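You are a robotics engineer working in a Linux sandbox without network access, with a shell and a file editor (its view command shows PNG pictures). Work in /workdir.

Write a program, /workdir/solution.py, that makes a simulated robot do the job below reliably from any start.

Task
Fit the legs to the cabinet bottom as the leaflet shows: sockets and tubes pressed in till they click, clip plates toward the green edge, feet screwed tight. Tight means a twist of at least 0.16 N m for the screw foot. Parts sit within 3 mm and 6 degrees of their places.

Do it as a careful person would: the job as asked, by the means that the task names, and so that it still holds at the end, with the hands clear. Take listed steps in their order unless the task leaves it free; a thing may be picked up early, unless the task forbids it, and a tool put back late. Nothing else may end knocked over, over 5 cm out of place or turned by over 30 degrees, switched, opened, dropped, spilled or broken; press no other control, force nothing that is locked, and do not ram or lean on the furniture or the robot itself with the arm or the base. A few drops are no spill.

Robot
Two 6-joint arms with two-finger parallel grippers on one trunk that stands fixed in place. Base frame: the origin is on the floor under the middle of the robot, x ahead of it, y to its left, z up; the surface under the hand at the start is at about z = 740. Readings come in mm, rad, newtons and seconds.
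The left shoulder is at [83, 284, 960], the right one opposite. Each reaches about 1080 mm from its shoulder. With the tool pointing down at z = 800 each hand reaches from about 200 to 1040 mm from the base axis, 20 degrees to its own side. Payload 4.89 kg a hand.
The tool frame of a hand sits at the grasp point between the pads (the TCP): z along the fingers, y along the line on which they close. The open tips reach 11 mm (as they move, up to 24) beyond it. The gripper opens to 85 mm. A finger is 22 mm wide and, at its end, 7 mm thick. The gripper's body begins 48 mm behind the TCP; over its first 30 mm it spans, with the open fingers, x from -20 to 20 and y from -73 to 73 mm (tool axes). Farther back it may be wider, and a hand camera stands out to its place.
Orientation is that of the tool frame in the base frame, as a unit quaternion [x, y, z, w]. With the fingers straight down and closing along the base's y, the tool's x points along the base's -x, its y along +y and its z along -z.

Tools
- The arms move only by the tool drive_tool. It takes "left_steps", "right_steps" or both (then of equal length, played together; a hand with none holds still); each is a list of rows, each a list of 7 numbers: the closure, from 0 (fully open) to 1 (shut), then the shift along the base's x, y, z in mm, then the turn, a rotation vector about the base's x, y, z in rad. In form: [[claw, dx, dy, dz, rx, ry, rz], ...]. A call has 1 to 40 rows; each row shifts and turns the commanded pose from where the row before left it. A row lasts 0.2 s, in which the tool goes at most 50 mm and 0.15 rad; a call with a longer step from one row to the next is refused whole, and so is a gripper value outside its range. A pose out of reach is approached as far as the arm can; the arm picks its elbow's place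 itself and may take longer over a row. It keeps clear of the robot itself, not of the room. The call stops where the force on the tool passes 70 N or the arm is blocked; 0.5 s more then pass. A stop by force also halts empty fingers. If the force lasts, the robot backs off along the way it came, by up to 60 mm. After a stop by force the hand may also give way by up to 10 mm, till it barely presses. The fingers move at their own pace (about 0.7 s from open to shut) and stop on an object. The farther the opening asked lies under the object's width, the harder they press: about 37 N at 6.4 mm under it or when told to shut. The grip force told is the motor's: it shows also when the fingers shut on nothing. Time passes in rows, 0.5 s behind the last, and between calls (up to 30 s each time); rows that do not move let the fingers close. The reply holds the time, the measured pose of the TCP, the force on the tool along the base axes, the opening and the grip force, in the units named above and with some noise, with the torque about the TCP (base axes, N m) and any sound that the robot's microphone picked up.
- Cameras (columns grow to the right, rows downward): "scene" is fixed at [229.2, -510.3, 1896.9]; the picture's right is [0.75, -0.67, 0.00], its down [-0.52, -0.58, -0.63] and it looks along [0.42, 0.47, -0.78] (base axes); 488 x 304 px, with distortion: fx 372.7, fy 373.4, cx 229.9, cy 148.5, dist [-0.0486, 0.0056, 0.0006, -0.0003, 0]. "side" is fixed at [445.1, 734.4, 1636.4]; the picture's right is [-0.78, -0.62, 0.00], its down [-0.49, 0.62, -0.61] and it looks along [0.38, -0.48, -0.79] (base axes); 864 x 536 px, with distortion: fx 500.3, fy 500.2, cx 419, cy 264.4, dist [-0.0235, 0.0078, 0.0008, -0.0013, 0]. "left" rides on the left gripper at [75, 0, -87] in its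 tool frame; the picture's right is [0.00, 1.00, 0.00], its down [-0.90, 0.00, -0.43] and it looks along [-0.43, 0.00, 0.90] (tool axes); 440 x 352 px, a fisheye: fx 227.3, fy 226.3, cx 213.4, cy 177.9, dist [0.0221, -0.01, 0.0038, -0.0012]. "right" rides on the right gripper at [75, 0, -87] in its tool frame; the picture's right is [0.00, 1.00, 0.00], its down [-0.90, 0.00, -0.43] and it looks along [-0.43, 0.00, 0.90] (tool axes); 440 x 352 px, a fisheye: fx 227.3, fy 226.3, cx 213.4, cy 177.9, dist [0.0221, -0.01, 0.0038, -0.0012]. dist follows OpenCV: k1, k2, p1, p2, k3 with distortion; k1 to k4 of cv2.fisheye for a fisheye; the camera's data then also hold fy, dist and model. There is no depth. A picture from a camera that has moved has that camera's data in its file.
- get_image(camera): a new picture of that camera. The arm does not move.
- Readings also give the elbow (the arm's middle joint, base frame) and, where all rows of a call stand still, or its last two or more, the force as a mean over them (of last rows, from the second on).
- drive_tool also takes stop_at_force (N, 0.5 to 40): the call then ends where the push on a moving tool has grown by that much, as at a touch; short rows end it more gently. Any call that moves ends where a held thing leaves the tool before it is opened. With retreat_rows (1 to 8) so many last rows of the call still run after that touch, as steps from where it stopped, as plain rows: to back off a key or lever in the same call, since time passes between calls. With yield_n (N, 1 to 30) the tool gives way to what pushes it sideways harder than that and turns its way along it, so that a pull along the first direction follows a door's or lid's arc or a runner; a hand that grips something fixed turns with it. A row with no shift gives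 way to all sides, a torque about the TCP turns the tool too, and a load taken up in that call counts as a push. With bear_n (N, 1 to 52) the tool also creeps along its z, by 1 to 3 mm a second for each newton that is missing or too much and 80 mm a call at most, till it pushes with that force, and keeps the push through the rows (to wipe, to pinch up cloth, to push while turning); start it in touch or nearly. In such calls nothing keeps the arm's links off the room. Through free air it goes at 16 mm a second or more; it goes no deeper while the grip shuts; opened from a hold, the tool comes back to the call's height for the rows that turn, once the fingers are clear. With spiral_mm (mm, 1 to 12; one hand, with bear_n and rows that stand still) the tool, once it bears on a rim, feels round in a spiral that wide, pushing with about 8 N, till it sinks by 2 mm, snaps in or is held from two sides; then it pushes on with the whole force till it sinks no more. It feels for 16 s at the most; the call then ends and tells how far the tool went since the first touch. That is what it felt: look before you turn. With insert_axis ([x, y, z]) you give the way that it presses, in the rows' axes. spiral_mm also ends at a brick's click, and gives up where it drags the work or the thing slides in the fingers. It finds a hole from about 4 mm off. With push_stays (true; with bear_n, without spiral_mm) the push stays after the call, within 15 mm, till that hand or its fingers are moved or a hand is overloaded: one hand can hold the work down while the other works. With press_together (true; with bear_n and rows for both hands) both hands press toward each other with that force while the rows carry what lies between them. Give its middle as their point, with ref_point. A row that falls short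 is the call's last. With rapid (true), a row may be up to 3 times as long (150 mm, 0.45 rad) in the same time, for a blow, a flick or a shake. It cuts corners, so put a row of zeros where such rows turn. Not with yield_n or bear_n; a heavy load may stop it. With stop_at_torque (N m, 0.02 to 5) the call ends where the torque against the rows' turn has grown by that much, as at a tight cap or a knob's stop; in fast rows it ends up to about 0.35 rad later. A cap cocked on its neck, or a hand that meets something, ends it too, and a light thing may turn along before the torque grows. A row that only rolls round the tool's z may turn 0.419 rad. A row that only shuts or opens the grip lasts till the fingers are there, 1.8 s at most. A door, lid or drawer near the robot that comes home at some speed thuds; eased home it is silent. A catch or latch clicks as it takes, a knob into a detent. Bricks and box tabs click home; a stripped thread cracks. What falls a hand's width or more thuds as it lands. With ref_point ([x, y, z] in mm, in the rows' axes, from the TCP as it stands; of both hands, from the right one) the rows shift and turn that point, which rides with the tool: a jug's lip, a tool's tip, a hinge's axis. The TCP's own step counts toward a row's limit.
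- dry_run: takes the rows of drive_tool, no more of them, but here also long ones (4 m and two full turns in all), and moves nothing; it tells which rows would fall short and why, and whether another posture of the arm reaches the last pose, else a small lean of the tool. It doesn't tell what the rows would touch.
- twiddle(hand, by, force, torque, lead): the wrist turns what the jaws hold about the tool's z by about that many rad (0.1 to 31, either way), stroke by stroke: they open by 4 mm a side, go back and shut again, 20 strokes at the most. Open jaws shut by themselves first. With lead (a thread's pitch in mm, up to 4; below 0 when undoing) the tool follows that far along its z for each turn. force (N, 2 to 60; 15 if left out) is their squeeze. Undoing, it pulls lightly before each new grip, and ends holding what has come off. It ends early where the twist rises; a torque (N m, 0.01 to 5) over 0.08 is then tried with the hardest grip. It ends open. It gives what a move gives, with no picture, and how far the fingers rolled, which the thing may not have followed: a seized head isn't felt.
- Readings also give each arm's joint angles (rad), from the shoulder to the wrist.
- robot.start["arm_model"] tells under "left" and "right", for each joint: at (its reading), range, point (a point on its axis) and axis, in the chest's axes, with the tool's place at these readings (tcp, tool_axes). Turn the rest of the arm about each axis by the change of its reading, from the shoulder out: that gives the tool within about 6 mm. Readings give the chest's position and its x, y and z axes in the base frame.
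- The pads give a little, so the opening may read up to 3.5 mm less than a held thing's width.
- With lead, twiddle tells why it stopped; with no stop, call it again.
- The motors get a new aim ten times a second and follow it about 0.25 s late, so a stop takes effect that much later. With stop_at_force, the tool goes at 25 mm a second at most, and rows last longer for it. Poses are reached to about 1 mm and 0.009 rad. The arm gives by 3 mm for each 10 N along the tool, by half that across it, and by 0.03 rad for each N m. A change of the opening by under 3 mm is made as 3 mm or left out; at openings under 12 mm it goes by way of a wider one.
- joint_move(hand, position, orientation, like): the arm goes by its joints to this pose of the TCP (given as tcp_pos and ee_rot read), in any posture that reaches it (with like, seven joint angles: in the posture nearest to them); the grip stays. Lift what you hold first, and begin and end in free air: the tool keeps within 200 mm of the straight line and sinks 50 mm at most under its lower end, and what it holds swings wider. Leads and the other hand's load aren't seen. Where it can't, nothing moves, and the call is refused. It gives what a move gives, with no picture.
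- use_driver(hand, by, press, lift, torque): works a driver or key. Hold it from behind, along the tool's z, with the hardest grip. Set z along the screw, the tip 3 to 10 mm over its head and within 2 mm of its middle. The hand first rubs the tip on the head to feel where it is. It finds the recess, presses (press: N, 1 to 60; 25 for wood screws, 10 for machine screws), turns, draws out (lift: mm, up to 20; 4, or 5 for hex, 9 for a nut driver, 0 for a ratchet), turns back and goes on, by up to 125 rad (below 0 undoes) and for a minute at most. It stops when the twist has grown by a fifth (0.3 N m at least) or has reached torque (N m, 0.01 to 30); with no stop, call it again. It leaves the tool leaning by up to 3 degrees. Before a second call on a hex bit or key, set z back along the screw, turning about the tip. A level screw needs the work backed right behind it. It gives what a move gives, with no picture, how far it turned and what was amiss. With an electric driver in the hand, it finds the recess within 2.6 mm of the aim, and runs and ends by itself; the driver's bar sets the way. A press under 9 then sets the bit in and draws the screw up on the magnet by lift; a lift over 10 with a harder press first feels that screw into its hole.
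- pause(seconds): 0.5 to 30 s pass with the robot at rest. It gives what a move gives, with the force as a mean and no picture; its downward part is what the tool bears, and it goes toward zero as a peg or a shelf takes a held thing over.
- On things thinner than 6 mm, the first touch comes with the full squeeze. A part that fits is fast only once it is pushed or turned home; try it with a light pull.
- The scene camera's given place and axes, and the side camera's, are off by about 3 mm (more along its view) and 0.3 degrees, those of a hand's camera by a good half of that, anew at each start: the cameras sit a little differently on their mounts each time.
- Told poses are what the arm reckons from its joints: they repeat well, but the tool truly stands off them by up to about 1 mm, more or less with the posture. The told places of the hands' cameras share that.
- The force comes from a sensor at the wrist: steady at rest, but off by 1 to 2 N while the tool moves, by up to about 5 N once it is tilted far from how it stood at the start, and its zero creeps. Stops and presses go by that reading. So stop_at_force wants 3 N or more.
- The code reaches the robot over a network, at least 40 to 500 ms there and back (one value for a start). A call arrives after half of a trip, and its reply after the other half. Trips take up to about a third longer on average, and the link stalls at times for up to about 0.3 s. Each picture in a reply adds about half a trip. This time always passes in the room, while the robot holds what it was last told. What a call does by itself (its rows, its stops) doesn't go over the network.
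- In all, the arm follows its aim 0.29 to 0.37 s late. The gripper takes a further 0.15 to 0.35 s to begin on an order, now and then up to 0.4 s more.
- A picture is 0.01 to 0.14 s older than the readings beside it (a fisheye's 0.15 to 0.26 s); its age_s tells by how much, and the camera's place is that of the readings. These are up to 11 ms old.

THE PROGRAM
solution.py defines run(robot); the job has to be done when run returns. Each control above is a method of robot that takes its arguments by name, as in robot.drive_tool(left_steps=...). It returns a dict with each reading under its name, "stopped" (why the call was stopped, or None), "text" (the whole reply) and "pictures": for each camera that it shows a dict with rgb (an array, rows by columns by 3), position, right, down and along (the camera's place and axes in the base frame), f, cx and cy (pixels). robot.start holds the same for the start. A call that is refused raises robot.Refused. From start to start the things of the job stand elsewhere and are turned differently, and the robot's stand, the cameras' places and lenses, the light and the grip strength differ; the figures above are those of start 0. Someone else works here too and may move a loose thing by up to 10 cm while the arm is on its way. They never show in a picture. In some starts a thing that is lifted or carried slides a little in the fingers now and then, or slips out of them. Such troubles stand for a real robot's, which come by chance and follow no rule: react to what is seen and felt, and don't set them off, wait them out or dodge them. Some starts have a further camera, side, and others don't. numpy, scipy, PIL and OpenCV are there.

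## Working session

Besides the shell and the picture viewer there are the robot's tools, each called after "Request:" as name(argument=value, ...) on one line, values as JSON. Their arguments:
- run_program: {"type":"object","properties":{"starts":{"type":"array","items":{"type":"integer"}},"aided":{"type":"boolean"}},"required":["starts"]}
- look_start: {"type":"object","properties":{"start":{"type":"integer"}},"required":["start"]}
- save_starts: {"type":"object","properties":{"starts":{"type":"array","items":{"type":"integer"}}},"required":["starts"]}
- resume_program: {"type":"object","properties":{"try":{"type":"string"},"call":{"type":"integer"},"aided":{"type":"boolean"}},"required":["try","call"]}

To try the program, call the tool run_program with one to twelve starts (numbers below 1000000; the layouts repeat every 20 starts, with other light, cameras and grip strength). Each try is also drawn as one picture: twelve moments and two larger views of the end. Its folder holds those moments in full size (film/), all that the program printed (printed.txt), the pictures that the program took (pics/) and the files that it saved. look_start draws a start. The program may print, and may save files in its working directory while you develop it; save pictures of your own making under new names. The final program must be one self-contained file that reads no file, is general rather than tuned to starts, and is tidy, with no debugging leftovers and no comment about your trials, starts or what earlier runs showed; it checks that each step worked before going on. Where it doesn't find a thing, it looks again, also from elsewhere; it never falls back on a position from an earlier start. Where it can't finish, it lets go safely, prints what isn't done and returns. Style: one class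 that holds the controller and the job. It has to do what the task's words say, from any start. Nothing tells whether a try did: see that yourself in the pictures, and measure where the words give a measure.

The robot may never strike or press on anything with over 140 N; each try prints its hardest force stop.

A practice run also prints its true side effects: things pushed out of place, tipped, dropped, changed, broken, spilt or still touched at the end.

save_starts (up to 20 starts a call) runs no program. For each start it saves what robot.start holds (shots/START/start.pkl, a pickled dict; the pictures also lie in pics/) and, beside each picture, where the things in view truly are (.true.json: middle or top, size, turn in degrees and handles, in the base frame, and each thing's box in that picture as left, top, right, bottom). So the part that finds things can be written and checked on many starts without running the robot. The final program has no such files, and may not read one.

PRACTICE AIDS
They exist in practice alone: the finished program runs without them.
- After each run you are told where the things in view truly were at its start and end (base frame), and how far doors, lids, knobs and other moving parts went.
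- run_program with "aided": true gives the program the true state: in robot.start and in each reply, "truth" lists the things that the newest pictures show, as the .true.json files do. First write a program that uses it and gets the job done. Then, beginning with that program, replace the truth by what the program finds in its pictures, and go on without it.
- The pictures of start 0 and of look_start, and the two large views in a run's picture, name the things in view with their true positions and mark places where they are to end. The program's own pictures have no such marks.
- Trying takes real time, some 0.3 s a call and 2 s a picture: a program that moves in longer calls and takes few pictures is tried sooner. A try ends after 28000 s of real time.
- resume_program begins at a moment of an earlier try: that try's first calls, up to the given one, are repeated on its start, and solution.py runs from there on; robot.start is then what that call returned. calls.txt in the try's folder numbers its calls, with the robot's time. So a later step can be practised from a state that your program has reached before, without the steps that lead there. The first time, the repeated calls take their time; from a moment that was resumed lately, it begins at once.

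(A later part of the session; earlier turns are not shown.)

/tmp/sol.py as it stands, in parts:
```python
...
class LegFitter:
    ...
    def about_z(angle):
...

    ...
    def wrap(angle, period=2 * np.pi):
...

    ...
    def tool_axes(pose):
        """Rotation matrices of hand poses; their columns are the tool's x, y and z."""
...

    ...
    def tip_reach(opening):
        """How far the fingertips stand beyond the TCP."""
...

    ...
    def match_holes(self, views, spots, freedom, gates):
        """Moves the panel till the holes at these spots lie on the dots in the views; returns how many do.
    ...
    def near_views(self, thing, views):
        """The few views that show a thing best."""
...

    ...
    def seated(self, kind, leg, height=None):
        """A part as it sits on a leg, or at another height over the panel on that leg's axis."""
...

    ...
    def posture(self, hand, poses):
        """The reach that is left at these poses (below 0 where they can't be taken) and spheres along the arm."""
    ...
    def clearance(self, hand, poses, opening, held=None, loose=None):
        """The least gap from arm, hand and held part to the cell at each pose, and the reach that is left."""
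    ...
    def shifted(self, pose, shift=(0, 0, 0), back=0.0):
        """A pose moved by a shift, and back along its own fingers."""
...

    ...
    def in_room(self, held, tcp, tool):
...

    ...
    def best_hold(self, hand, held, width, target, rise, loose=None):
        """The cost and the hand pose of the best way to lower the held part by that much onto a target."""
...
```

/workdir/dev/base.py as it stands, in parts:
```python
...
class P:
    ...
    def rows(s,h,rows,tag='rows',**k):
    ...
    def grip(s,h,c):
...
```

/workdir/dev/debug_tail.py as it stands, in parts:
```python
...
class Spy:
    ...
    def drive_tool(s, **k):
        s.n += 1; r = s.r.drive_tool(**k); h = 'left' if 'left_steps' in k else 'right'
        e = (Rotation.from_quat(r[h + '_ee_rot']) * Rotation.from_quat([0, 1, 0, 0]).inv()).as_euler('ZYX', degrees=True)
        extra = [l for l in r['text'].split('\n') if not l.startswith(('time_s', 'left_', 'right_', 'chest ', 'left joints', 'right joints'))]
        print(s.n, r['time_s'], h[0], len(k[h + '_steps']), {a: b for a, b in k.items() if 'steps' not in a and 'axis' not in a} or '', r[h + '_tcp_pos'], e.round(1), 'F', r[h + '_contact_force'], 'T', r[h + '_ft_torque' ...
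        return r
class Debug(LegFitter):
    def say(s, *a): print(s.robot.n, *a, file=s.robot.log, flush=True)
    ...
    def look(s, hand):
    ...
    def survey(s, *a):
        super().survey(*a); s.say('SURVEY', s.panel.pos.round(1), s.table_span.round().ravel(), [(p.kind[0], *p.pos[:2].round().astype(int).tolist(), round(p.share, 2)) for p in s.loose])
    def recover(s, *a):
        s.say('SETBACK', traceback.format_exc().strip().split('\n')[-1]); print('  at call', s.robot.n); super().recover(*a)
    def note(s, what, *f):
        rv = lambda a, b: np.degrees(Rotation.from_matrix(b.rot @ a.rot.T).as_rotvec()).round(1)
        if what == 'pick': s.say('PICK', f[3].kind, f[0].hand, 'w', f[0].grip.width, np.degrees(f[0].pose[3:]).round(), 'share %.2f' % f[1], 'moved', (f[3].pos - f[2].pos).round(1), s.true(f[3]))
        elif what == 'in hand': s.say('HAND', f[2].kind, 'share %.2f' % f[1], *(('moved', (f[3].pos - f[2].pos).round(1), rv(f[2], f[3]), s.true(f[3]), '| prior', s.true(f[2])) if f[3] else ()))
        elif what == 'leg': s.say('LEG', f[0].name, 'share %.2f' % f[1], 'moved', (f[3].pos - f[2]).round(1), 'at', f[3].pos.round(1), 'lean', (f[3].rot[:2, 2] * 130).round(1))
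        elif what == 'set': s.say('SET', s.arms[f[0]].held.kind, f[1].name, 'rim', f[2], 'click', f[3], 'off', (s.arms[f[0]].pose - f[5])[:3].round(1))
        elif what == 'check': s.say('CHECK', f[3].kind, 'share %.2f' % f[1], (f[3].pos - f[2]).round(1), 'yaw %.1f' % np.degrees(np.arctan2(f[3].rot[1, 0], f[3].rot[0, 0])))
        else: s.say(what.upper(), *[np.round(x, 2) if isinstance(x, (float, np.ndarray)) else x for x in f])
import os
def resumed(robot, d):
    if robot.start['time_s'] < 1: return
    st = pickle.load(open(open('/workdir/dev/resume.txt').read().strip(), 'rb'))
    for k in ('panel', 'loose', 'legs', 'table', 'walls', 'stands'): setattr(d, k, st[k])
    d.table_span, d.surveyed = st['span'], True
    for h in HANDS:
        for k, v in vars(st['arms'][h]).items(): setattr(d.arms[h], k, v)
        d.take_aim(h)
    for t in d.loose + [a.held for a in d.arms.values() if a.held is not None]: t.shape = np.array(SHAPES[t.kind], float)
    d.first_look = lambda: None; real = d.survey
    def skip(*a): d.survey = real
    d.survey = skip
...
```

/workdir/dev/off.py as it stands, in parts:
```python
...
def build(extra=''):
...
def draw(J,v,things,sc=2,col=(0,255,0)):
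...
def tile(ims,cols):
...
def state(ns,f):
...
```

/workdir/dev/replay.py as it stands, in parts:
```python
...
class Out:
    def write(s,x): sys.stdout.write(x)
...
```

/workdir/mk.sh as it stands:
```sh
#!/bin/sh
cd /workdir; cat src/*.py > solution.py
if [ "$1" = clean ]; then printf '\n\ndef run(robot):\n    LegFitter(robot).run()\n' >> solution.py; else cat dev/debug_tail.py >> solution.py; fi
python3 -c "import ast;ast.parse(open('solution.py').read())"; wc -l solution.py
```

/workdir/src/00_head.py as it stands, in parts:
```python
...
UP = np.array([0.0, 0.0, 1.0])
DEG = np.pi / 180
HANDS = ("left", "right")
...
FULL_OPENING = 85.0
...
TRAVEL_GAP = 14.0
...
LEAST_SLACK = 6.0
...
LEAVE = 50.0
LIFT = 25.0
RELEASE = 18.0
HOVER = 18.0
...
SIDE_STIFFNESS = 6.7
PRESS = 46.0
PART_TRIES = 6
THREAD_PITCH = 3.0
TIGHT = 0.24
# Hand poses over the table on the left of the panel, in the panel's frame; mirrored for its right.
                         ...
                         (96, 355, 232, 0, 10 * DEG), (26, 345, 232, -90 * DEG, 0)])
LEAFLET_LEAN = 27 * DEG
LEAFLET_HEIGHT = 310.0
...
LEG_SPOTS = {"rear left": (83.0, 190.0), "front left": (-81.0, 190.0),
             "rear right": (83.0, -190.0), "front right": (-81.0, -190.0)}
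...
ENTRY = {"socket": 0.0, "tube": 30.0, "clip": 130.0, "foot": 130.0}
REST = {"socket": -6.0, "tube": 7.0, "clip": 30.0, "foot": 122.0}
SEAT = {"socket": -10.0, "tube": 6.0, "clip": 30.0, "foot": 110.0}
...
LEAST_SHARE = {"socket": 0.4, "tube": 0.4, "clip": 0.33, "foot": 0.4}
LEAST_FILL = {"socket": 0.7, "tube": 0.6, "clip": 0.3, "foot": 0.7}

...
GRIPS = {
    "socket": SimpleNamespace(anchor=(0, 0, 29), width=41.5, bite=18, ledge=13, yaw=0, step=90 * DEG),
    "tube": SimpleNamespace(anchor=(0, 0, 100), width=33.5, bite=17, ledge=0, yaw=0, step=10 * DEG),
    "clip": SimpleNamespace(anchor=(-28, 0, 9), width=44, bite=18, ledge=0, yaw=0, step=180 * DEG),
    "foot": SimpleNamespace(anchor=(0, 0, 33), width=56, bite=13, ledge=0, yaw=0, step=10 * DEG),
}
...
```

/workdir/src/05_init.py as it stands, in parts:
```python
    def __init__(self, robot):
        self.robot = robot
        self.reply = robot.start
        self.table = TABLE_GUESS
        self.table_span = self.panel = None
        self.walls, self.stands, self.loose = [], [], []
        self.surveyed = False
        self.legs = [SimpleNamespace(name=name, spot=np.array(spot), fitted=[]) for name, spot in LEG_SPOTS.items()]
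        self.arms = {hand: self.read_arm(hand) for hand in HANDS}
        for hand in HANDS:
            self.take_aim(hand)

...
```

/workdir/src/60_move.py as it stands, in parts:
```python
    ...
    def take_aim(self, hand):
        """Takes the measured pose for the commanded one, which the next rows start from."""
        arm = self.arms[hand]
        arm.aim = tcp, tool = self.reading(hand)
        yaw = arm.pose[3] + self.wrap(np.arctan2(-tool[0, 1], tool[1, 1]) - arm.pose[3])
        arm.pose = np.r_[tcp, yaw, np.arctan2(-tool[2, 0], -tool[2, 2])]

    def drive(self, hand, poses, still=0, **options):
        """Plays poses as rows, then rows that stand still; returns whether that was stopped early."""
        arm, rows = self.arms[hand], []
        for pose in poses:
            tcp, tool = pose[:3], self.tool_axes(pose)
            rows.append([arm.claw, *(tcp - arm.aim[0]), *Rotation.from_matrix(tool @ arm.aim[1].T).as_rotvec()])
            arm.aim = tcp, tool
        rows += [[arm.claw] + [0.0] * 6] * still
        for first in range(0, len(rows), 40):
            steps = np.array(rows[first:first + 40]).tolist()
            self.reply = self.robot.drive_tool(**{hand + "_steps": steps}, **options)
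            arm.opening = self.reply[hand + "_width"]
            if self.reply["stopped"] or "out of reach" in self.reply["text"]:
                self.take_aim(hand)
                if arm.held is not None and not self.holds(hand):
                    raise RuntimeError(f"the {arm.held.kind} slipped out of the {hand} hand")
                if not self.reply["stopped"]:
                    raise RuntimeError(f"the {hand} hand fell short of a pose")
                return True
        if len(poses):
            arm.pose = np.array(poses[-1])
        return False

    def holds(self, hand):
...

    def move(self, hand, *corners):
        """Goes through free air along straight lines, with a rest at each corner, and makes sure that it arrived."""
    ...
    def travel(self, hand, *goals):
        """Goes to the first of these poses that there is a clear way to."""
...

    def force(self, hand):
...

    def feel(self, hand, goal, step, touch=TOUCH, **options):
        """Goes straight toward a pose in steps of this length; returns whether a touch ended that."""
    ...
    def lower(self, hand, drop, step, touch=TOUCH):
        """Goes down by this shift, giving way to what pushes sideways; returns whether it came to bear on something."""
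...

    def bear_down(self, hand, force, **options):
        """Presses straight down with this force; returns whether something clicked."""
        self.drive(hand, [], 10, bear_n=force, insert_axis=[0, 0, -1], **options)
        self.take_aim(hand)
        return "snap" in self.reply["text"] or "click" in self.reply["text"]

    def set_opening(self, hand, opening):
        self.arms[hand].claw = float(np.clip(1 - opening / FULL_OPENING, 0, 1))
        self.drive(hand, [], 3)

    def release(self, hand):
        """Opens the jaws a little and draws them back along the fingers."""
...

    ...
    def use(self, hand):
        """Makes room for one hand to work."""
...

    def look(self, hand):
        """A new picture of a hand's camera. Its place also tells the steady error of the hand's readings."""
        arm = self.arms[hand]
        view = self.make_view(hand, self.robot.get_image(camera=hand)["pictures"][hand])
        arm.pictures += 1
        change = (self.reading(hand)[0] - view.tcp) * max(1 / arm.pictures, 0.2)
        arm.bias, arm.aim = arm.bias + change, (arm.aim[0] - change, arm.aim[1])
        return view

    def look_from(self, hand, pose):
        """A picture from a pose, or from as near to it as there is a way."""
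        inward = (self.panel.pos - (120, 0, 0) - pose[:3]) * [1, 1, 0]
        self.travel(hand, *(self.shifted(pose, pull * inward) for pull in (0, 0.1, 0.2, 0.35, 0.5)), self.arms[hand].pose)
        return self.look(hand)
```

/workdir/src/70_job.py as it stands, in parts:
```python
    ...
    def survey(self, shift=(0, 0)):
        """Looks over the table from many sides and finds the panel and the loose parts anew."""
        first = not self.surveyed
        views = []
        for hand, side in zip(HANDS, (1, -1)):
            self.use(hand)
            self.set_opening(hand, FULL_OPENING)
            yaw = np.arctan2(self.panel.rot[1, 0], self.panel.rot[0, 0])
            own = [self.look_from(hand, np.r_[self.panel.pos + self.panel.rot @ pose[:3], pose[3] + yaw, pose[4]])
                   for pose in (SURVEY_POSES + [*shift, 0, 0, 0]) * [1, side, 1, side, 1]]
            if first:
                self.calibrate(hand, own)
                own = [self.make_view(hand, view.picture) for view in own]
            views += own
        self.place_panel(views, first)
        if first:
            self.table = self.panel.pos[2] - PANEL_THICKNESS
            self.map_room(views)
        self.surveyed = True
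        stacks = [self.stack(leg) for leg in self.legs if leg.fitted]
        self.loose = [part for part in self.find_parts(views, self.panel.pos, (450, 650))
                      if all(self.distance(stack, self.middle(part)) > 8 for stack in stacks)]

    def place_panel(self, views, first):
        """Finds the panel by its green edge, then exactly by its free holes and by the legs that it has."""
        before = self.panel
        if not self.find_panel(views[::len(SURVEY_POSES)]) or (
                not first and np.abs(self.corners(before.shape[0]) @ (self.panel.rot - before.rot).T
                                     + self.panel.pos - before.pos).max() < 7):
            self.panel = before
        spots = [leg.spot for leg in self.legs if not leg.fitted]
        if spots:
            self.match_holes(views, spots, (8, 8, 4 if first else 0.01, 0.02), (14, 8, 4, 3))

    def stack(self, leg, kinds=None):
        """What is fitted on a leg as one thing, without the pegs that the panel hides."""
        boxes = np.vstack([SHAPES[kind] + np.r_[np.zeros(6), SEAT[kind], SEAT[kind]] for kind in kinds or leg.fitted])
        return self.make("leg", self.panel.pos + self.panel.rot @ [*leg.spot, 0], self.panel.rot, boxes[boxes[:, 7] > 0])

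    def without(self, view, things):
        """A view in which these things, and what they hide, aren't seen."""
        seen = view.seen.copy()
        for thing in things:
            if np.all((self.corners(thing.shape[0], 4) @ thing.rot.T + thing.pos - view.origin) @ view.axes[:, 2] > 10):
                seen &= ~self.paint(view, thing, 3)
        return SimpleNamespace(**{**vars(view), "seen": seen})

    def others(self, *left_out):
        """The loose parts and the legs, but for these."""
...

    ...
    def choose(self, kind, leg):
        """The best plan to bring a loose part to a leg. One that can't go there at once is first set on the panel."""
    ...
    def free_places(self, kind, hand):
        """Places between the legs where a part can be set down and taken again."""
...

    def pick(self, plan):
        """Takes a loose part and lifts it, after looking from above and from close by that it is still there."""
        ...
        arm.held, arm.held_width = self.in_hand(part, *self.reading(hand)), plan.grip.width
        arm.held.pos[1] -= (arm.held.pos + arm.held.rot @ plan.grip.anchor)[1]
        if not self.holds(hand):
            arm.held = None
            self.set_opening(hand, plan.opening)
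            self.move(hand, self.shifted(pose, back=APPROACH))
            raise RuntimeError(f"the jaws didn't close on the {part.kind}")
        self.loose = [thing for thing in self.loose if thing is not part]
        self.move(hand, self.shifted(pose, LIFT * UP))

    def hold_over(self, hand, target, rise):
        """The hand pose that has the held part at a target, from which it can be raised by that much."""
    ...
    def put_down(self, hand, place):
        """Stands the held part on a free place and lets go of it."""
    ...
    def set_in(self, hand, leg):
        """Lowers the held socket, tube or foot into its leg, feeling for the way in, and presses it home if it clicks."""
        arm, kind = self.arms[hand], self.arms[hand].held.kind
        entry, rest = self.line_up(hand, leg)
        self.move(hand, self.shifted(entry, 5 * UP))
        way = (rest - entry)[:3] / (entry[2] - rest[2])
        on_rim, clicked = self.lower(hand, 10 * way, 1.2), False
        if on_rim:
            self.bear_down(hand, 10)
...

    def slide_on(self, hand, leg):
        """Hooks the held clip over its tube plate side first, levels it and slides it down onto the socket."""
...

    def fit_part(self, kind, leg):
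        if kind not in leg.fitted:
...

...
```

Request:
resume_program(try="011_start0", call=2, aided=true)

```text
start 0: the program ran to its end; ended at 72 s after 20 calls; force stops 0; side effects: none; picture: runs/013_start0/film.png
truly, at the start (base frame, mm): kickboard clip middle [968.0, 532.0, 749.0], turned -88.0 degrees; kickboard clip middle [864.0, -144.0, 749.0], turned -79.0 degrees; peg socket middle [774.0, 475.0, 760.0], turned -91.0 degrees; leg tube middle [971.0, 435.0, 802.0], turned -89.0 degrees; screw foot middle [684.0, 480.0, 760.0], turned -69.0 degrees; peg socket middle [767.0, -133.0, 760.0], turned -99.0 degrees; leg tube middle [940.0, -131.0, 802.0], turned -124.0 degrees; screw foot middle [658.0, -148.0, 760.0], turned -100.0 degrees; peg socket middle [758.0, 618.0, 760.0], turned -83.0 degrees; leg tube middle [843.0, 612.0, 802.0], turned -128.0 degrees; screw foot middle [668.0, 584.0, 760.0], turned -74.0 degrees; peg socket middle [765.0, -257.0, 760.0], turned -101.0 degrees; leg tube middle [852.0, -272.0, 802.0], turned -93.0 degrees; screw foot middle [648.0, -256.0, 760.0], turned -88.0 degrees; cabinet bottom panel middle [794.0, 175.0, 749.0], turned -90.0 degrees
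truly, at the end (base frame, mm): kickboard clip middle [968.0, 532.0, 749.0], turned -88.0 degrees; kickboard clip middle [864.0, -144.0, 749.0], turned -79.0 degrees; peg socket middle [774.0, 475.0, 760.0], turned -91.0 degrees; leg tube middle [971.0, 435.0, 802.0], turned -89.0 degrees; screw foot middle [684.0, 480.0, 760.0], turned -69.0 degrees; peg socket middle [767.0, -133.0, 760.0], turned -99.0 degrees; leg tube middle [940.0, -131.0, 802.0], turned -124.0 degrees; screw foot middle [658.0, -148.0, 760.0], turned -100.0 degrees; peg socket middle [758.0, 618.0, 760.0], turned -83.0 degrees; leg tube middle [843.0, 612.0, 802.0], turned -128.0 degrees; screw foot middle [668.0, 584.0, 760.0], turned -74.0 degrees; peg socket middle [765.0, -257.0, 760.0], turned -101.0 degrees; leg tube middle [852.0, -272.0, 802.0], turned -93.0 degrees; screw foot middle [648.0, -256.0, 760.0], turned -88.0 degrees; cabinet bottom panel middle [794.0, 175.0, 749.0], turned -90.0 degrees
[0.04, 0.06, 0.14, 0, 0, 0] 36 asked [1.44 2.16 5.04 0.   0.   0.  ] got [0.  3.  3.5] [0. 0. 0.] q 0.155 0.155
[0.26, 0.549, 1.04, 0, 0, 0] 36 asked [ 9.36  19.764 37.44   0.     0.     0.   ] got [11.2 18.2 36. ] [0. 0. 0.] q 0.127 0.127
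[0, 0, 0, 0.0004, 0.0006, 0.0014] 36 asked [0.     0.     0.     0.0144 0.0216 0.0504] got [ 0.1 -0.1  0.2] [0.016 0.02  0.052] q 0.133 0.185
[1, 0, 0, 0.0024, -0.0046, 0.0104] 36 asked [36.      0.      0.      0.0864 -0.1656  0.3744] got [35.6  0.5  0.2] [ 0.0849 -0.1635  0.3737] q 0.168 0.59
[0, 0, 0, 0, 0, 0] 1 asked [0 0 0 0 0 0] got [0. 0. 0.] [0. 0. 0.] q 0.168 0.59
[0, 0, 0, 0, 0, 0] 1 asked [0 0 0 0 0 0] got [0. 0. 0.] [0. 0. 0.] q 0.168 0.59
[20, 0, 0, 0, 0, 0] 1 asked [20  0  0  0  0  0] got [19.5 -0.7 -0.3] [0. 0. 0.] q 0.164 0.586
[-20, 0, 0, 0, 0, 0] 1 asked [-20   0   0   0   0   0] got [-19.9   0.8   0. ] [0. 0. 0.] q 0.168 0.59
[0, 20, -10, 0, 0, 0] 1 asked [  0  20 -10   0   0   0] got [ 0.4 19.2 -9.7] [0. 0. 0.] q 0.14 0.562
[0, -20, 10, 0, 0, 0] 1 asked [  0 -20  10   0   0   0] got [ -0.2 -19.1   9.9] [0. 0. 0.] q 0.168 0.59
```

```bash
cd /workdir && python3 - <<'E'
p='src/60_move.py'; s=open(p).read()
s=s.replace('''        yaw = arm.pose[3] + self.wrap(np.arctan2(-tool[0, 1], tool[1, 1]) - arm.pose[3])
''','''        joints = self.reply[hand + "_joint angles"]
        wound = joints[6] - joints[0]
        yaw = wound + self.wrap(np.arctan2(-tool[0, 1], tool[1, 1]) - wound)
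''')
s=s.replace('''            tcp, tool = pose[:3], self.tool_axes(pose)
            rows.append([arm.claw, *(tcp - arm.aim[0]), *Rotation.from_matrix(tool @ arm.aim[1].T).as_rotvec()])
            arm.aim = tcp, tool
''','''            shift, tool = np.round(pose[:3] - arm.aim[0], 1), self.tool_axes(pose)
            rows.append([arm.claw, *shift, *Rotation.from_matrix(tool @ arm.aim[1].T).as_rotvec()])
            arm.aim = arm.aim[0] + shift, tool
''')
s=s.replace('"""Plays poses as rows, then rows that stand still; returns whether that was stopped early."""','"""Plays poses as rows of whole tenths of a mm, then rows that stand still; returns whether that was stopped."""')
open(p,'w').write(s)
E
cat > /tmp/c.py <<'E'
import sys; sys.path.insert(0,'/workdir/dev')
from off import *
ns=build()
ims=[]
for f in ['012_start0/look0022','012_start0/look0044','012_start0/look0065','011_start0/look0138','011_start0/look0098','012_start0/look0056']:
    J,h,v=state(ns,'/workdir/runs/'+f+'.pkl')
    ims.append(draw(J,v,[],sc=1.2))
cv2.imwrite('/tmp/c.png',tile(ims,3))
E
python3 /tmp/c.py
```

```text
(no output)
```

View /tmp/c.png

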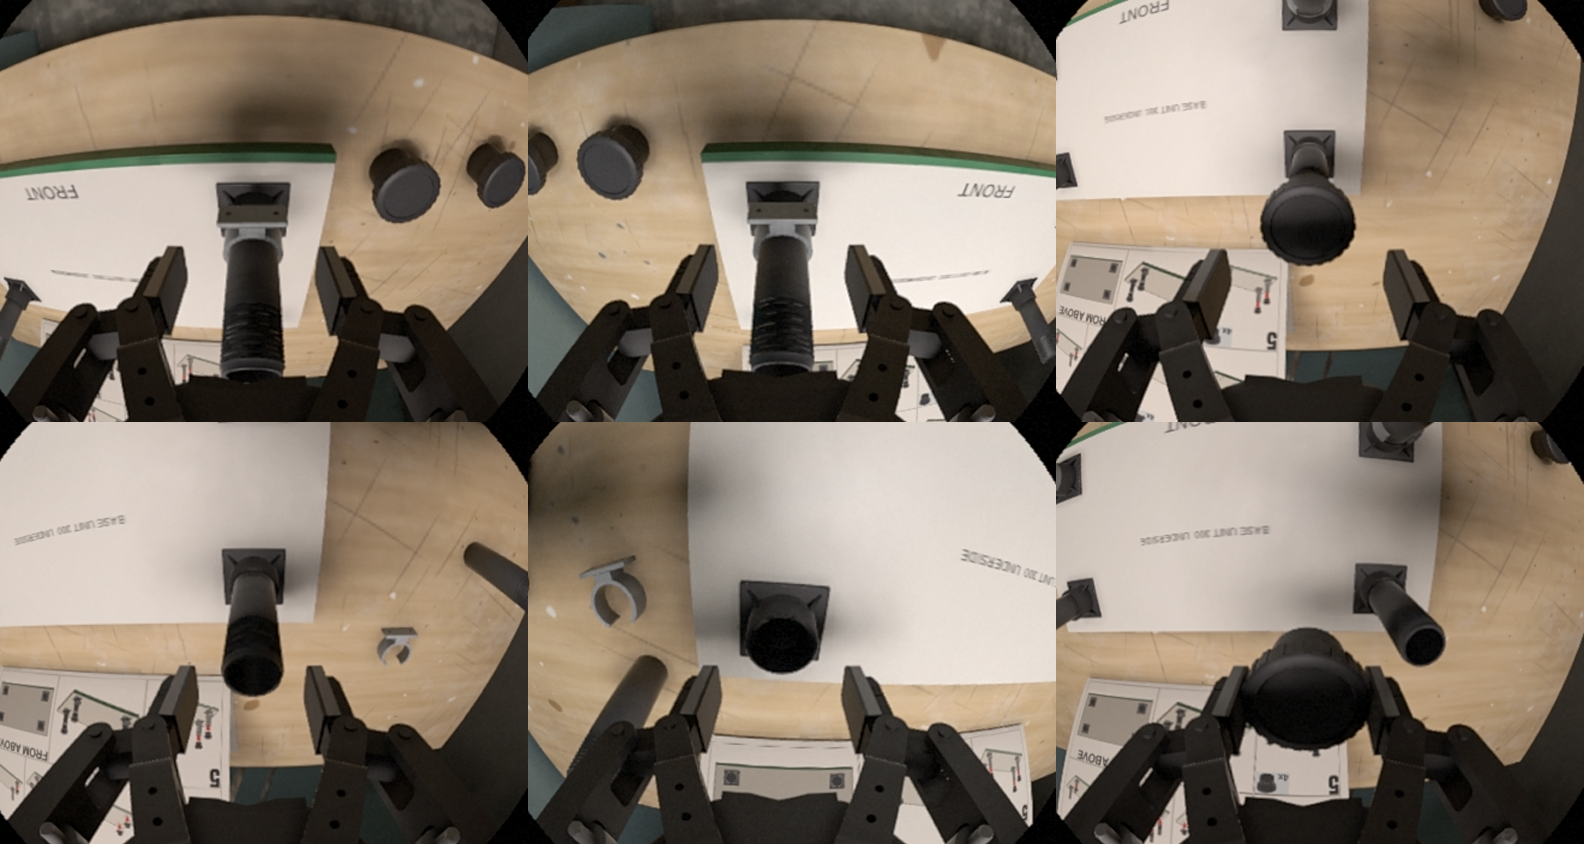

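```bash
cd /workdir && python3 - <<'E'
p='src/00_head.py'; s=open(p).read()
s=s.replace("PRESS = 46.0","PRESS = 50.0").replace("TIGHT = 0.24","TIGHT = 0.26")
s=s.replace('''LEAST_FILL = ''','''LEAST_SHARE_FITTED = {"socket": 0.4, "tube": 0.3, "clip": 0.2, "foot": 0.4}
LEAST_FILL = ''')
open(p,'w').write(s)

p='src/05_init.py'; s=open(p).read()
s=s.replace('''        self.surveyed = False
''','''        self.surveyed = self.clicked = False
''').replace('''fitted=[]) for name, spot in LEG_SPOTS.items()]''','''fitted=[], done=[])
                     for name, spot in LEG_SPOTS.items()]''')
open(p,'w').write(s)

p='src/60_move.py'; s=open(p).read()
s=s.replace('''            arm.opening = self.reply[hand + "_width"]
''','''            arm.opening = self.reply[hand + "_width"]
            self.clicked |= "snap" in self.reply["text"] or "click" in self.reply["text"]
''')
old=s[s.index("    def bear_down"):s.index("    def set_opening")]
s=s.replace(old,'''    def bear_down(self, hand, force, **options):
        """Presses straight down with this force."""
        self.drive(hand, [], 10, bear_n=force, insert_axis=[0, 0, -1], **options)
        self.take_aim(hand)

''')
s=s.replace('''        arm.pictures += 1
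''','''        if arm.held is not None:
            view.hidden = self.in_room(arm.held, view.tcp, view.tool)
        arm.pictures += 1
''') if 0 else s
s=s.replace('''        self.travel(hand, *(self.shifted(pose, pull * inward) for pull in (0, 0.1, 0.2, 0.35, 0.5)), self.arms[hand].pose)
        return self.look(hand)''','''        self.travel(hand, *(self.shifted(pose, pull * inward + rise * UP)
                            for pull in (0, 0.1, 0.2, 0.35, 0.5) for rise in (0, 60)), arm.pose)
        view = self.look(hand)
        return view if arm.held is None else self.without(view, [self.in_room(arm.held, view.tcp, view.tool)])
''').replace('''        inward = (self.panel.pos - (120, 0, 0) - pose[:3]) * [1, 1, 0]
''','''        arm, inward = self.arms[hand], (self.panel.pos - (120, 0, 0) - pose[:3]) * [1, 1, 0]
''')
open(p,'w').write(s)

p='src/70_job.py'; s=open(p).read()
s=s.replace('''            self.use(hand)
            self.set_opening(hand, FULL_OPENING)
            yaw =''','''            self.use(hand)
            if not self.surveyed:
                self.set_opening(hand, FULL_OPENING)
            yaw =''') if 0 else s
s=s.replace('''            self.use(hand)
            self.set_opening(hand, FULL_OPENING)
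            yaw =''','''            self.use(hand)
            yaw =''')
old=s[s.index("        spots = [leg.spot for leg in self.legs if not leg.fitted]"):s.index("    def stack(self")]
s=s.replace(old,'''        spots = [leg.spot for leg in self.legs if not leg.fitted]
        if spots and self.match_holes(views, spots, (8, 8, 4 if first else 0.01, 0.02), (14, 8, 4, 3)) > 12:
            return
        pairs = []
        for leg in self.legs:
            if leg.fitted:
                stack = self.stack(leg)
                before = stack.pos.copy()
                if self.fit(stack, self.near_views(stack, views), 6 * np.eye(6)[:2], (12, 8, 5, 3, 2)) > 0.35:
                    pairs.append((before, stack.pos))
        if pairs:
            old, new = np.array(pairs).swapaxes(0, 1)
            lever = old - old.mean(0)
            turn = self.about_z(np.cross(lever, new - old)[:, 2].sum() / ((lever ** 2).sum() + 100))
            self.panel.pos, self.panel.rot = new.mean(0) + turn @ (self.panel.pos - old.mean(0)), turn @ self.panel.rot

''')
old=s[s.index("        on_rim, clicked = self.lower"):s.index("    def slide_on")]
s=s.replace(old,'''        self.clicked = False
        on_rim = self.lower(hand, 10 * way, 1.2)
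        if on_rim:
            self.bear_down(hand, 10)
        if arm.pose[2] > entry[2] - 3.5 and not self.clicked:
            self.bear_down(hand, PRESS if kind == "socket" else 10, spiral_mm=4)
        if arm.pose[2] > entry[2] - 2.5 and not self.clicked:
            self.move(hand, self.shifted(entry, HOVER * UP))
            raise RuntimeError(f"the {kind} didn't go into its place")
        if arm.pose[2] > rest[2] + 8 and not self.clicked:
            self.lower(hand, (arm.pose[2] - rest[2] - 5) * way, 3)
        if arm.pose[2] > rest[2] + 1.5 and not self.clicked:
            self.lower(hand, min(arm.pose[2] - rest[2] + 8, 16) * way, 1.2)
        if not self.clicked:
            self.bear_down(hand, 10 if kind == "foot" else PRESS)
        self.note("set", hand, leg, on_rim, self.clicked, entry, rest)
        if arm.pose[2] > rest[2] + 4 and not self.clicked:
            self.move(hand, self.shifted(entry, HOVER * UP))
            raise RuntimeError(f"the {kind} stuck on its way down")

''')
old=s[s.index("    def fit_part"):]
s=s.replace(old,'''    def find_on_leg(self, hand, kind, leg):
        """Takes a picture and finds a part on a leg in it, at whatever height; None if it isn't there."""
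        view = self.without(self.look(hand), self.others(leg))
        best, best_share = None, LEAST_SHARE_FITTED[kind]
        for height in np.arange(SEAT[kind], (ENTRY if kind == "clip" else REST)[kind] + 1, 10 if kind == "clip" else 4):
            part = self.seated(kind, leg, height)
            part.shape = part.shape[part.shape[:, 7] + SEAT[kind] > 0]
            share = self.fit(part, [view], np.diag([1, 1, 2, 0, 0, 0.1])[[0, 1, 2, 5]], (8, 5, 3, 2, 2))
            if share > best_share:
                best, best_share = part, share + 0.03
        self.note("check", leg, kind, best_share, best)
        return best

    def mount(self, kind, leg):
        """Brings a loose part onto a leg and lets go of it."""
        hand = next((hand for hand in HANDS if self.holds(hand)), None)
        if hand is None:
            plan = self.choose(kind, leg)
            self.pick(plan)
            hand = plan.hand
        self.use(hand)
        (self.slide_on if kind == "clip" else self.set_in)(hand, leg)
        leg.fitted.append(kind)
        if self.clicked and kind in ("socket", "tube"):
            leg.done.append(kind)
        self.release(hand)
        part = self.find_on_leg(hand, kind, leg)
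        if kind == "clip" and part is not None and self.sits_right(part, leg):
            leg.done.append(kind)

    def sits_right(self, part, leg):
        place = self.seated(part.kind, leg)
        return abs(part.pos[2] - place.pos[2]) < 3 and part.rot[:, 0] @ place.rot[:, 0] > np.cos(3 * DEG)

    def fit_part(self, kind, leg):
        """One step of the leaflet, taken up from wherever it was left."""
        if kind not in leg.fitted:
            self.mount(kind, leg)
        if kind not in leg.done:
            {"socket": self.press_home, "tube": self.press_home, "clip": self.set_right, "foot": self.screw}[kind](leg)
            leg.done.append(kind)

    def reach_leg(self, leg):
        """Brings a free hand to where it sees a leg well, and measures the leg; returns that hand."""
        hand = HANDS[leg.spot[1] < 0]
        top = self.stack(leg).pos + (self.stack(leg).shape[:, 7].max() + 60) * UP
        self.use(hand)
        self.travel(hand, *(np.r_[top - [back, 0, 0], 0, 15 * DEG] for back in (30, 60, 90)))
        self.set_opening(hand, FULL_OPENING)
        return hand

    def press_home(self, leg):
        """Presses on the rim of a socket or tube with the fingertips, for one that didn't click in the grip."""
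        kind, hand = leg.fitted[-1], self.reach_leg(leg)
        part = self.find_on_leg(hand, kind, leg)
        if part is None:
            leg.fitted.pop()
            raise RuntimeError(f"the {kind} isn't on its leg")
        opening = GRIPS[kind].width - 12
        rim = self.seated(kind, leg, REST[kind] + part.shape[:, 7].max()).pos
        poses = [self.shifted(np.r_[rim, 0, pitch * DEG], back=self.tip_reach(opening)) for pitch in (0, 5, 10, 15)]
        self.set_opening(hand, opening)
        self.travel(hand, *(self.shifted(pose, 12 * UP) for pose in poses
                            if self.posture(hand, pose[None])[0][0] > LEAST_SLACK))
        above, self.clicked = self.arms[hand].pose, False
        touched = self.feel(hand, self.shifted(above, -22 * UP), 1.5)
        if touched:
            self.bear_down(hand, HARDEST_PRESS)
        self.note("press", touched, self.clicked, self.arms[hand].pose - above)
        self.move(hand, self.shifted(above, 10 * UP))
        if not touched:
            raise RuntimeError(f"the fingertips missed the {kind}")

    def set_right(self, leg):
        """Takes a clip on its tube again by the plate, turns it to the green edge and pushes it down."""
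        hand = self.reach_leg(leg)
        clip = self.find_on_leg(hand, "clip", leg)
        if clip is None:
            leg.fitted.pop()
            raise RuntimeError("the clip isn't on its tube")
        if self.sits_right(clip, leg):
            return
        raise RuntimeError("the clip doesn't sit right")

    def stroke(self, leg):
        """The hand, and its poses at falling yaw, for the longest clear turn of a foot that stands on its tube."""
        best = (-np.inf, None, None)
        grasps = self.grasps(self.seated("foot", leg, REST["foot"]), GRIPS["foot"])
        for hand in (HANDS if leg.spot[1] > 0 else HANDS[::-1]):
            for pitch in np.array([0, 5, 10, 15, 20]) * DEG:
                poses = grasps[np.isclose(grasps[:, 4], pitch)][::-1]
                samples = [self.shifted(poses, rise * UP) for rise in (SEAT["foot"] - REST["foot"], 35)]
                gap, slack = self.clearance(hand, samples, GRIPS["foot"].width + RELEASE)
                clear = (gap.reshape(2, -1).min(0) > 4) & (slack.reshape(2, -1).min(0) > 10)
                for run in np.split(np.arange(len(poses)), np.flatnonzero(np.diff(clear)) + 1):
                    run = run[max(len(run) - 25, 0) // 2:][:25]
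                    score = len(run) - pitch / DEG
                    if clear[run[0]] and len(run) > 3 and score > best[0]:
                        best = (score, hand, poses[run])
            if best[1] is not None:
                return best[1:]
        raise RuntimeError(f"no hand can turn the {leg.name} foot")

    def twist(self, hand):
        return self.reply[hand + "_ft_torque"][2]

    @staticmethod
    def along(arc, start, end, step):
        """Poses on an arc from one yaw (left out) to another."""
        yaws = np.linspace(start, end, int(np.ceil(abs(end - start) / step + 1e-6)) + 1)[1:]
        return np.column_stack([np.interp(-yaws, -arc[:, 3], column) for column in arc.T])

    def turn_foot(self, hand, arc):
        """One stroke: grips the foot and turns it along an arc; returns whether it is tight."""
        arm, idle = self.arms[hand], self.twist(hand)
        self.set_opening(hand, 0)
        if abs(arm.opening - GRIPS["foot"].width) > 4:
            raise RuntimeError("the jaws didn't close on the foot")
        seating = self.drive(hand, self.along(arc, arc[0, 3], arc[-1, 3], 0.108), 1, stop_at_torque=0.1)
        while (seating or self.twist(hand) - idle > 0.1) and self.twist(hand) - idle < TIGHT and arm.pose[3] > arc[-1, 3]:
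            step = np.clip((TIGHT - self.twist(hand) + idle) / 0.04, 1, 4) * DEG
            self.drive(hand, self.along(arc, arm.pose[3], max(arm.pose[3] - step, arc[-1, 3]), step), 3)
        return self.twist(hand) - idle >= TIGHT, self.twist(hand) - idle

    def screw(self, leg):
        """Turns a foot down its thread stroke by stroke, till the twist that it bears shows that it is tight."""
        hand, poses = self.stroke(leg)
        arm, opening = self.arms[hand], GRIPS["foot"].width + RELEASE
        self.use(hand)
        self.travel(hand, self.shifted(poses[len(poses) // 2], 50 * UP))
        self.set_opening(hand, opening)
        foot = self.find_on_leg(hand, "foot", leg)
        if foot is None:
            leg.fitted.pop()
            raise RuntimeError("the foot isn't on its tube")
        thread, lead = REST["foot"] - SEAT["foot"], THREAD_PITCH / (2 * np.pi)
        sunk = np.clip(self.seated("foot", leg, REST["foot"]).pos[2] - foot.pos[2], 0, thread)
        self.travel(hand, self.shifted(poses[0], 35 * UP))
        if self.feel(hand, self.shifted(poses[0], -sunk * UP), 4):
            raise RuntimeError("the fingers met the foot")
        for _ in range(int(MOST_TURNS * 2 * np.pi / (poses[0, 3] - poses[-1, 3])) + 1):
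            arc = self.shifted(poses, -np.minimum(sunk + (poses[0, 3] - poses[:, 3]) * lead, thread + 1)[:, None] * UP)
            tight, twist = self.turn_foot(hand, arc)
            sunk = min(sunk + (poses[0, 3] - arm.pose[3]) * lead, thread)
            self.note("stroke", hand, sunk, np.degrees(arm.pose[3]), twist, self.force(hand))
            if tight:
                self.release(hand)
                self.find_on_leg(hand, "foot", leg)
                return
            self.set_opening(hand, opening)
            if self.drive(hand, self.along(self.shifted(poses, -sunk * UP), arm.pose[3], poses[0, 3], 0.14), 2):
                raise RuntimeError(f"the {hand} hand was stopped as it turned back")
        raise RuntimeError("the foot doesn't get tight")

    # ------------------------------------------------------------------ seeing it through

    def clear_hands(self):
        """Frees each hand that holds no part from whatever it is at."""
        for hand, arm in self.arms.items():
            self.drive(hand, [], 2)
            self.take_aim(hand)
            if not self.holds(hand):
                arm.held = None
                if self.reply[hand + "_gripper_force"] > 8:
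                    self.set_opening(hand, arm.opening + RELEASE)
                if self.panel is not None and self.clearance(hand, arm.pose, arm.opening)[0][0] < TRAVEL_GAP:
                    self.move(hand, self.shifted(arm.pose, back=LEAVE))

    def set_aside(self):
        """Puts down what a hand still holds."""
        for hand, arm in self.arms.items():
            if self.holds(hand):
                self.use(hand)
                places = self.free_places(arm.held.kind, hand)
                self.put_down(hand, min(places, key=lambda place: self.best_hold(hand, arm.held, arm.held_width, place, LIFT)[0]))

    def recover(self, attempt):
        """After a setback: looks at everything again, from elsewhere; a part that fails twice is taken anew."""
        self.clear_hands()
        if self.surveyed:
            self.survey(SURVEY_SHIFTS[attempt % len(SURVEY_SHIFTS)])
            if attempt % 2:
                self.set_aside()

    def attempt(self, step, *arguments):
        """Runs a step; returns whether it went through."""
        try:
            step(*arguments)
            return True
        except (RuntimeError, self.robot.Refused) as setback:
            print(f"Setback: {setback}")
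            self.note("setback", setback)
            return False

    def persist(self, step, *arguments):
        """Tries a step several times; returns whether it went through in the end."""
        for attempt in range(TRIES):
            if self.attempt(step, *arguments):
                return True
            self.attempt(self.recover, attempt)
        return False

    def note(self, *facts):
        pass

    def run(self):
        steps = [(kind, leg) for kind in SEAT for leg in self.legs if kind != "clip" or leg.spot[0] < 0]
        if self.persist(self.first_look) and self.persist(self.survey):
            given_up = []
            for kind, leg in steps:
                if leg.name not in given_up and not self.persist(self.fit_part, kind, leg):
                    given_up.append(leg.name)
                    self.attempt(self.set_aside)
            self.attempt(self.clear_hands)
            for hand in HANDS:
                self.attempt(self.park, hand)
        undone = [f"{leg.name} {kind}" for kind, leg in steps if kind not in leg.done]
        print("Not done: " + ", ".join(undone) if undone else "All legs are fitted.")
''')
s=s.replace("        self.move(hand, self.shifted(pose, LIFT * UP))\n\n    def hold_over","        self.move(hand, self.shifted(pose, LIFT * UP))\n\n    def hold_over")
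s=s.replace("def find_on_leg(self, hand, kind, leg):","def find_on_leg(self, hand, kind, leg):")
s=s.replace("hand = HANDS[leg.spot[1] < 0]",'hand = "left" if leg.spot[1] > 0 else "right"')
open(p,'w').write(s)

p='src/00_head.py'; s=open(p).read()
s=s.replace("PART_TRIES = 6\n","HARDEST_PRESS = 52.0\nTRIES = 6\nMOST_TURNS = 7\n").replace("LEAFLET_LEAN","SURVEY_SHIFTS = ((0, 0), (-60, 60), (60, 40), (-90, -80))\nLEAFLET_LEAN")
open(p,'w').write(s)

p='dev/debug_tail.py'; s=open(p).read()
old=s[s.index("    def recover(s"):s.index("    def note(s")]
s=s.replace(old,"")
old=s[s.index("        elif what == 'check'"):s.index("        else: s.say(what.upper()")]
s=s.replace(old,"""        elif what == 'check': s.say('CHECK', f[1], 'share %.2f' % f[2], *(((f[3].pos - s.seated(f[1], f[0]).pos).round(1), 'yaw %.1f' % np.degrees(np.arctan2(f[3].rot[1, 0], f[3].rot[0, 0]))) if f[3] else ('NONE',)))
        elif what == 'setback': s.say('SETBACK', f[0]); print('  at call', s.robot.n)
""")
s=s.replace("e.round(1), 'F'","e.round(1).tolist(), 'F'")
s=s.replace("    d.table_span, d.surveyed","    for g in d.legs: g.done = getattr(g, 'done', list(g.fitted))\n    d.table_span, d.surveyed")
s=s.replace("extra or ''","[x[:75] for x in extra] or ''")
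open(p,'w').write(s)
E
./mk.sh; grep -n "stack(leg, \|kinds=None\|kinds or" src/*.py
```

```text
1463 solution.py
src/70_job.py:63:    def stack(self, leg, kinds=None):
src/70_job.py:65:        boxes = np.vstack([SHAPES[kind] + np.r_[np.zeros(6), SEAT[kind], SEAT[kind]] for kind in kinds or leg.fitted])
```

Request:
resume_program(try="011_start0", call=201, aided=true)

```text
start 0: the program ran to its end; ended at 1557 s after 316 calls; force stops 0; side effects: none; picture: runs/014_start0/film.png
truly, at the start (base frame, mm): kickboard clip middle [968.0, 532.0, 749.0], turned -88.0 degrees; kickboard clip middle [864.0, -144.0, 749.0], turned -79.0 degrees; peg socket middle [774.0, 475.0, 760.0], turned -91.0 degrees; leg tube middle [971.0, 435.0, 802.0], turned -89.0 degrees; screw foot middle [684.0, 480.0, 760.0], turned -69.0 degrees; peg socket middle [767.0, -133.0, 760.0], turned -99.0 degrees; leg tube middle [940.0, -131.0, 802.0], turned -124.0 degrees; screw foot middle [658.0, -148.0, 760.0], turned -100.0 degrees; peg socket middle [758.0, 618.0, 760.0], turned -83.0 degrees; leg tube middle [843.0, 612.0, 802.0], turned -128.0 degrees; screw foot middle [668.0, 584.0, 760.0], turned -74.0 degrees; peg socket middle [765.0, -257.0, 760.0], turned -101.0 degrees; leg tube middle [852.0, -272.0, 802.0], turned -93.0 degrees; screw foot middle [648.0, -256.0, 760.0], turned -88.0 degrees; cabinet bottom panel middle [794.0, 175.0, 749.0], turned -90.0 degrees
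truly, at the end (base frame, mm): kickboard clip middle [708.0, 362.0, 797.0], turned -90.0 degrees; kickboard clip middle [707.0, -18.0, 797.0], turned -92.0 degrees; peg socket middle [878.0, 361.0, 768.0], turned -90.0 degrees; leg tube middle [878.0, 361.0, 826.0], turned -89.0 degrees; screw foot middle [878.0, 361.0, 888.0], turned -62.0 degrees; peg socket middle [877.0, -19.0, 768.0], turned -90.0 degrees; leg tube middle [877.0, -19.0, 826.0], turned -114.0 degrees; screw foot middle [877.0, -19.0, 888.0], turned -84.0 degrees; peg socket middle [714.0, 361.0, 768.0], turned -90.0 degrees; leg tube middle [714.0, 361.0, 826.0], turned -128.0 degrees; screw foot middle [714.0, 361.0, 888.0], turned -66.0 degrees; peg socket middle [713.0, -19.0, 768.0], turned 0.0 degrees; leg tube middle [713.0, -19.0, 826.0], turned -23.0 degrees; screw foot middle [713.0, -19.0, 888.0], turned -20.0 degrees; cabinet bottom panel middle [795.0, 171.0, 749.0], turned -90.0 degrees; leg leaflet middle [1112.0, 121.0, 873.0], turned -90.0 degrees
Setback: the right hand has no clear way
  at call 316
All legs are fitted.
calls 316 sim 1556.8 real 1505
```

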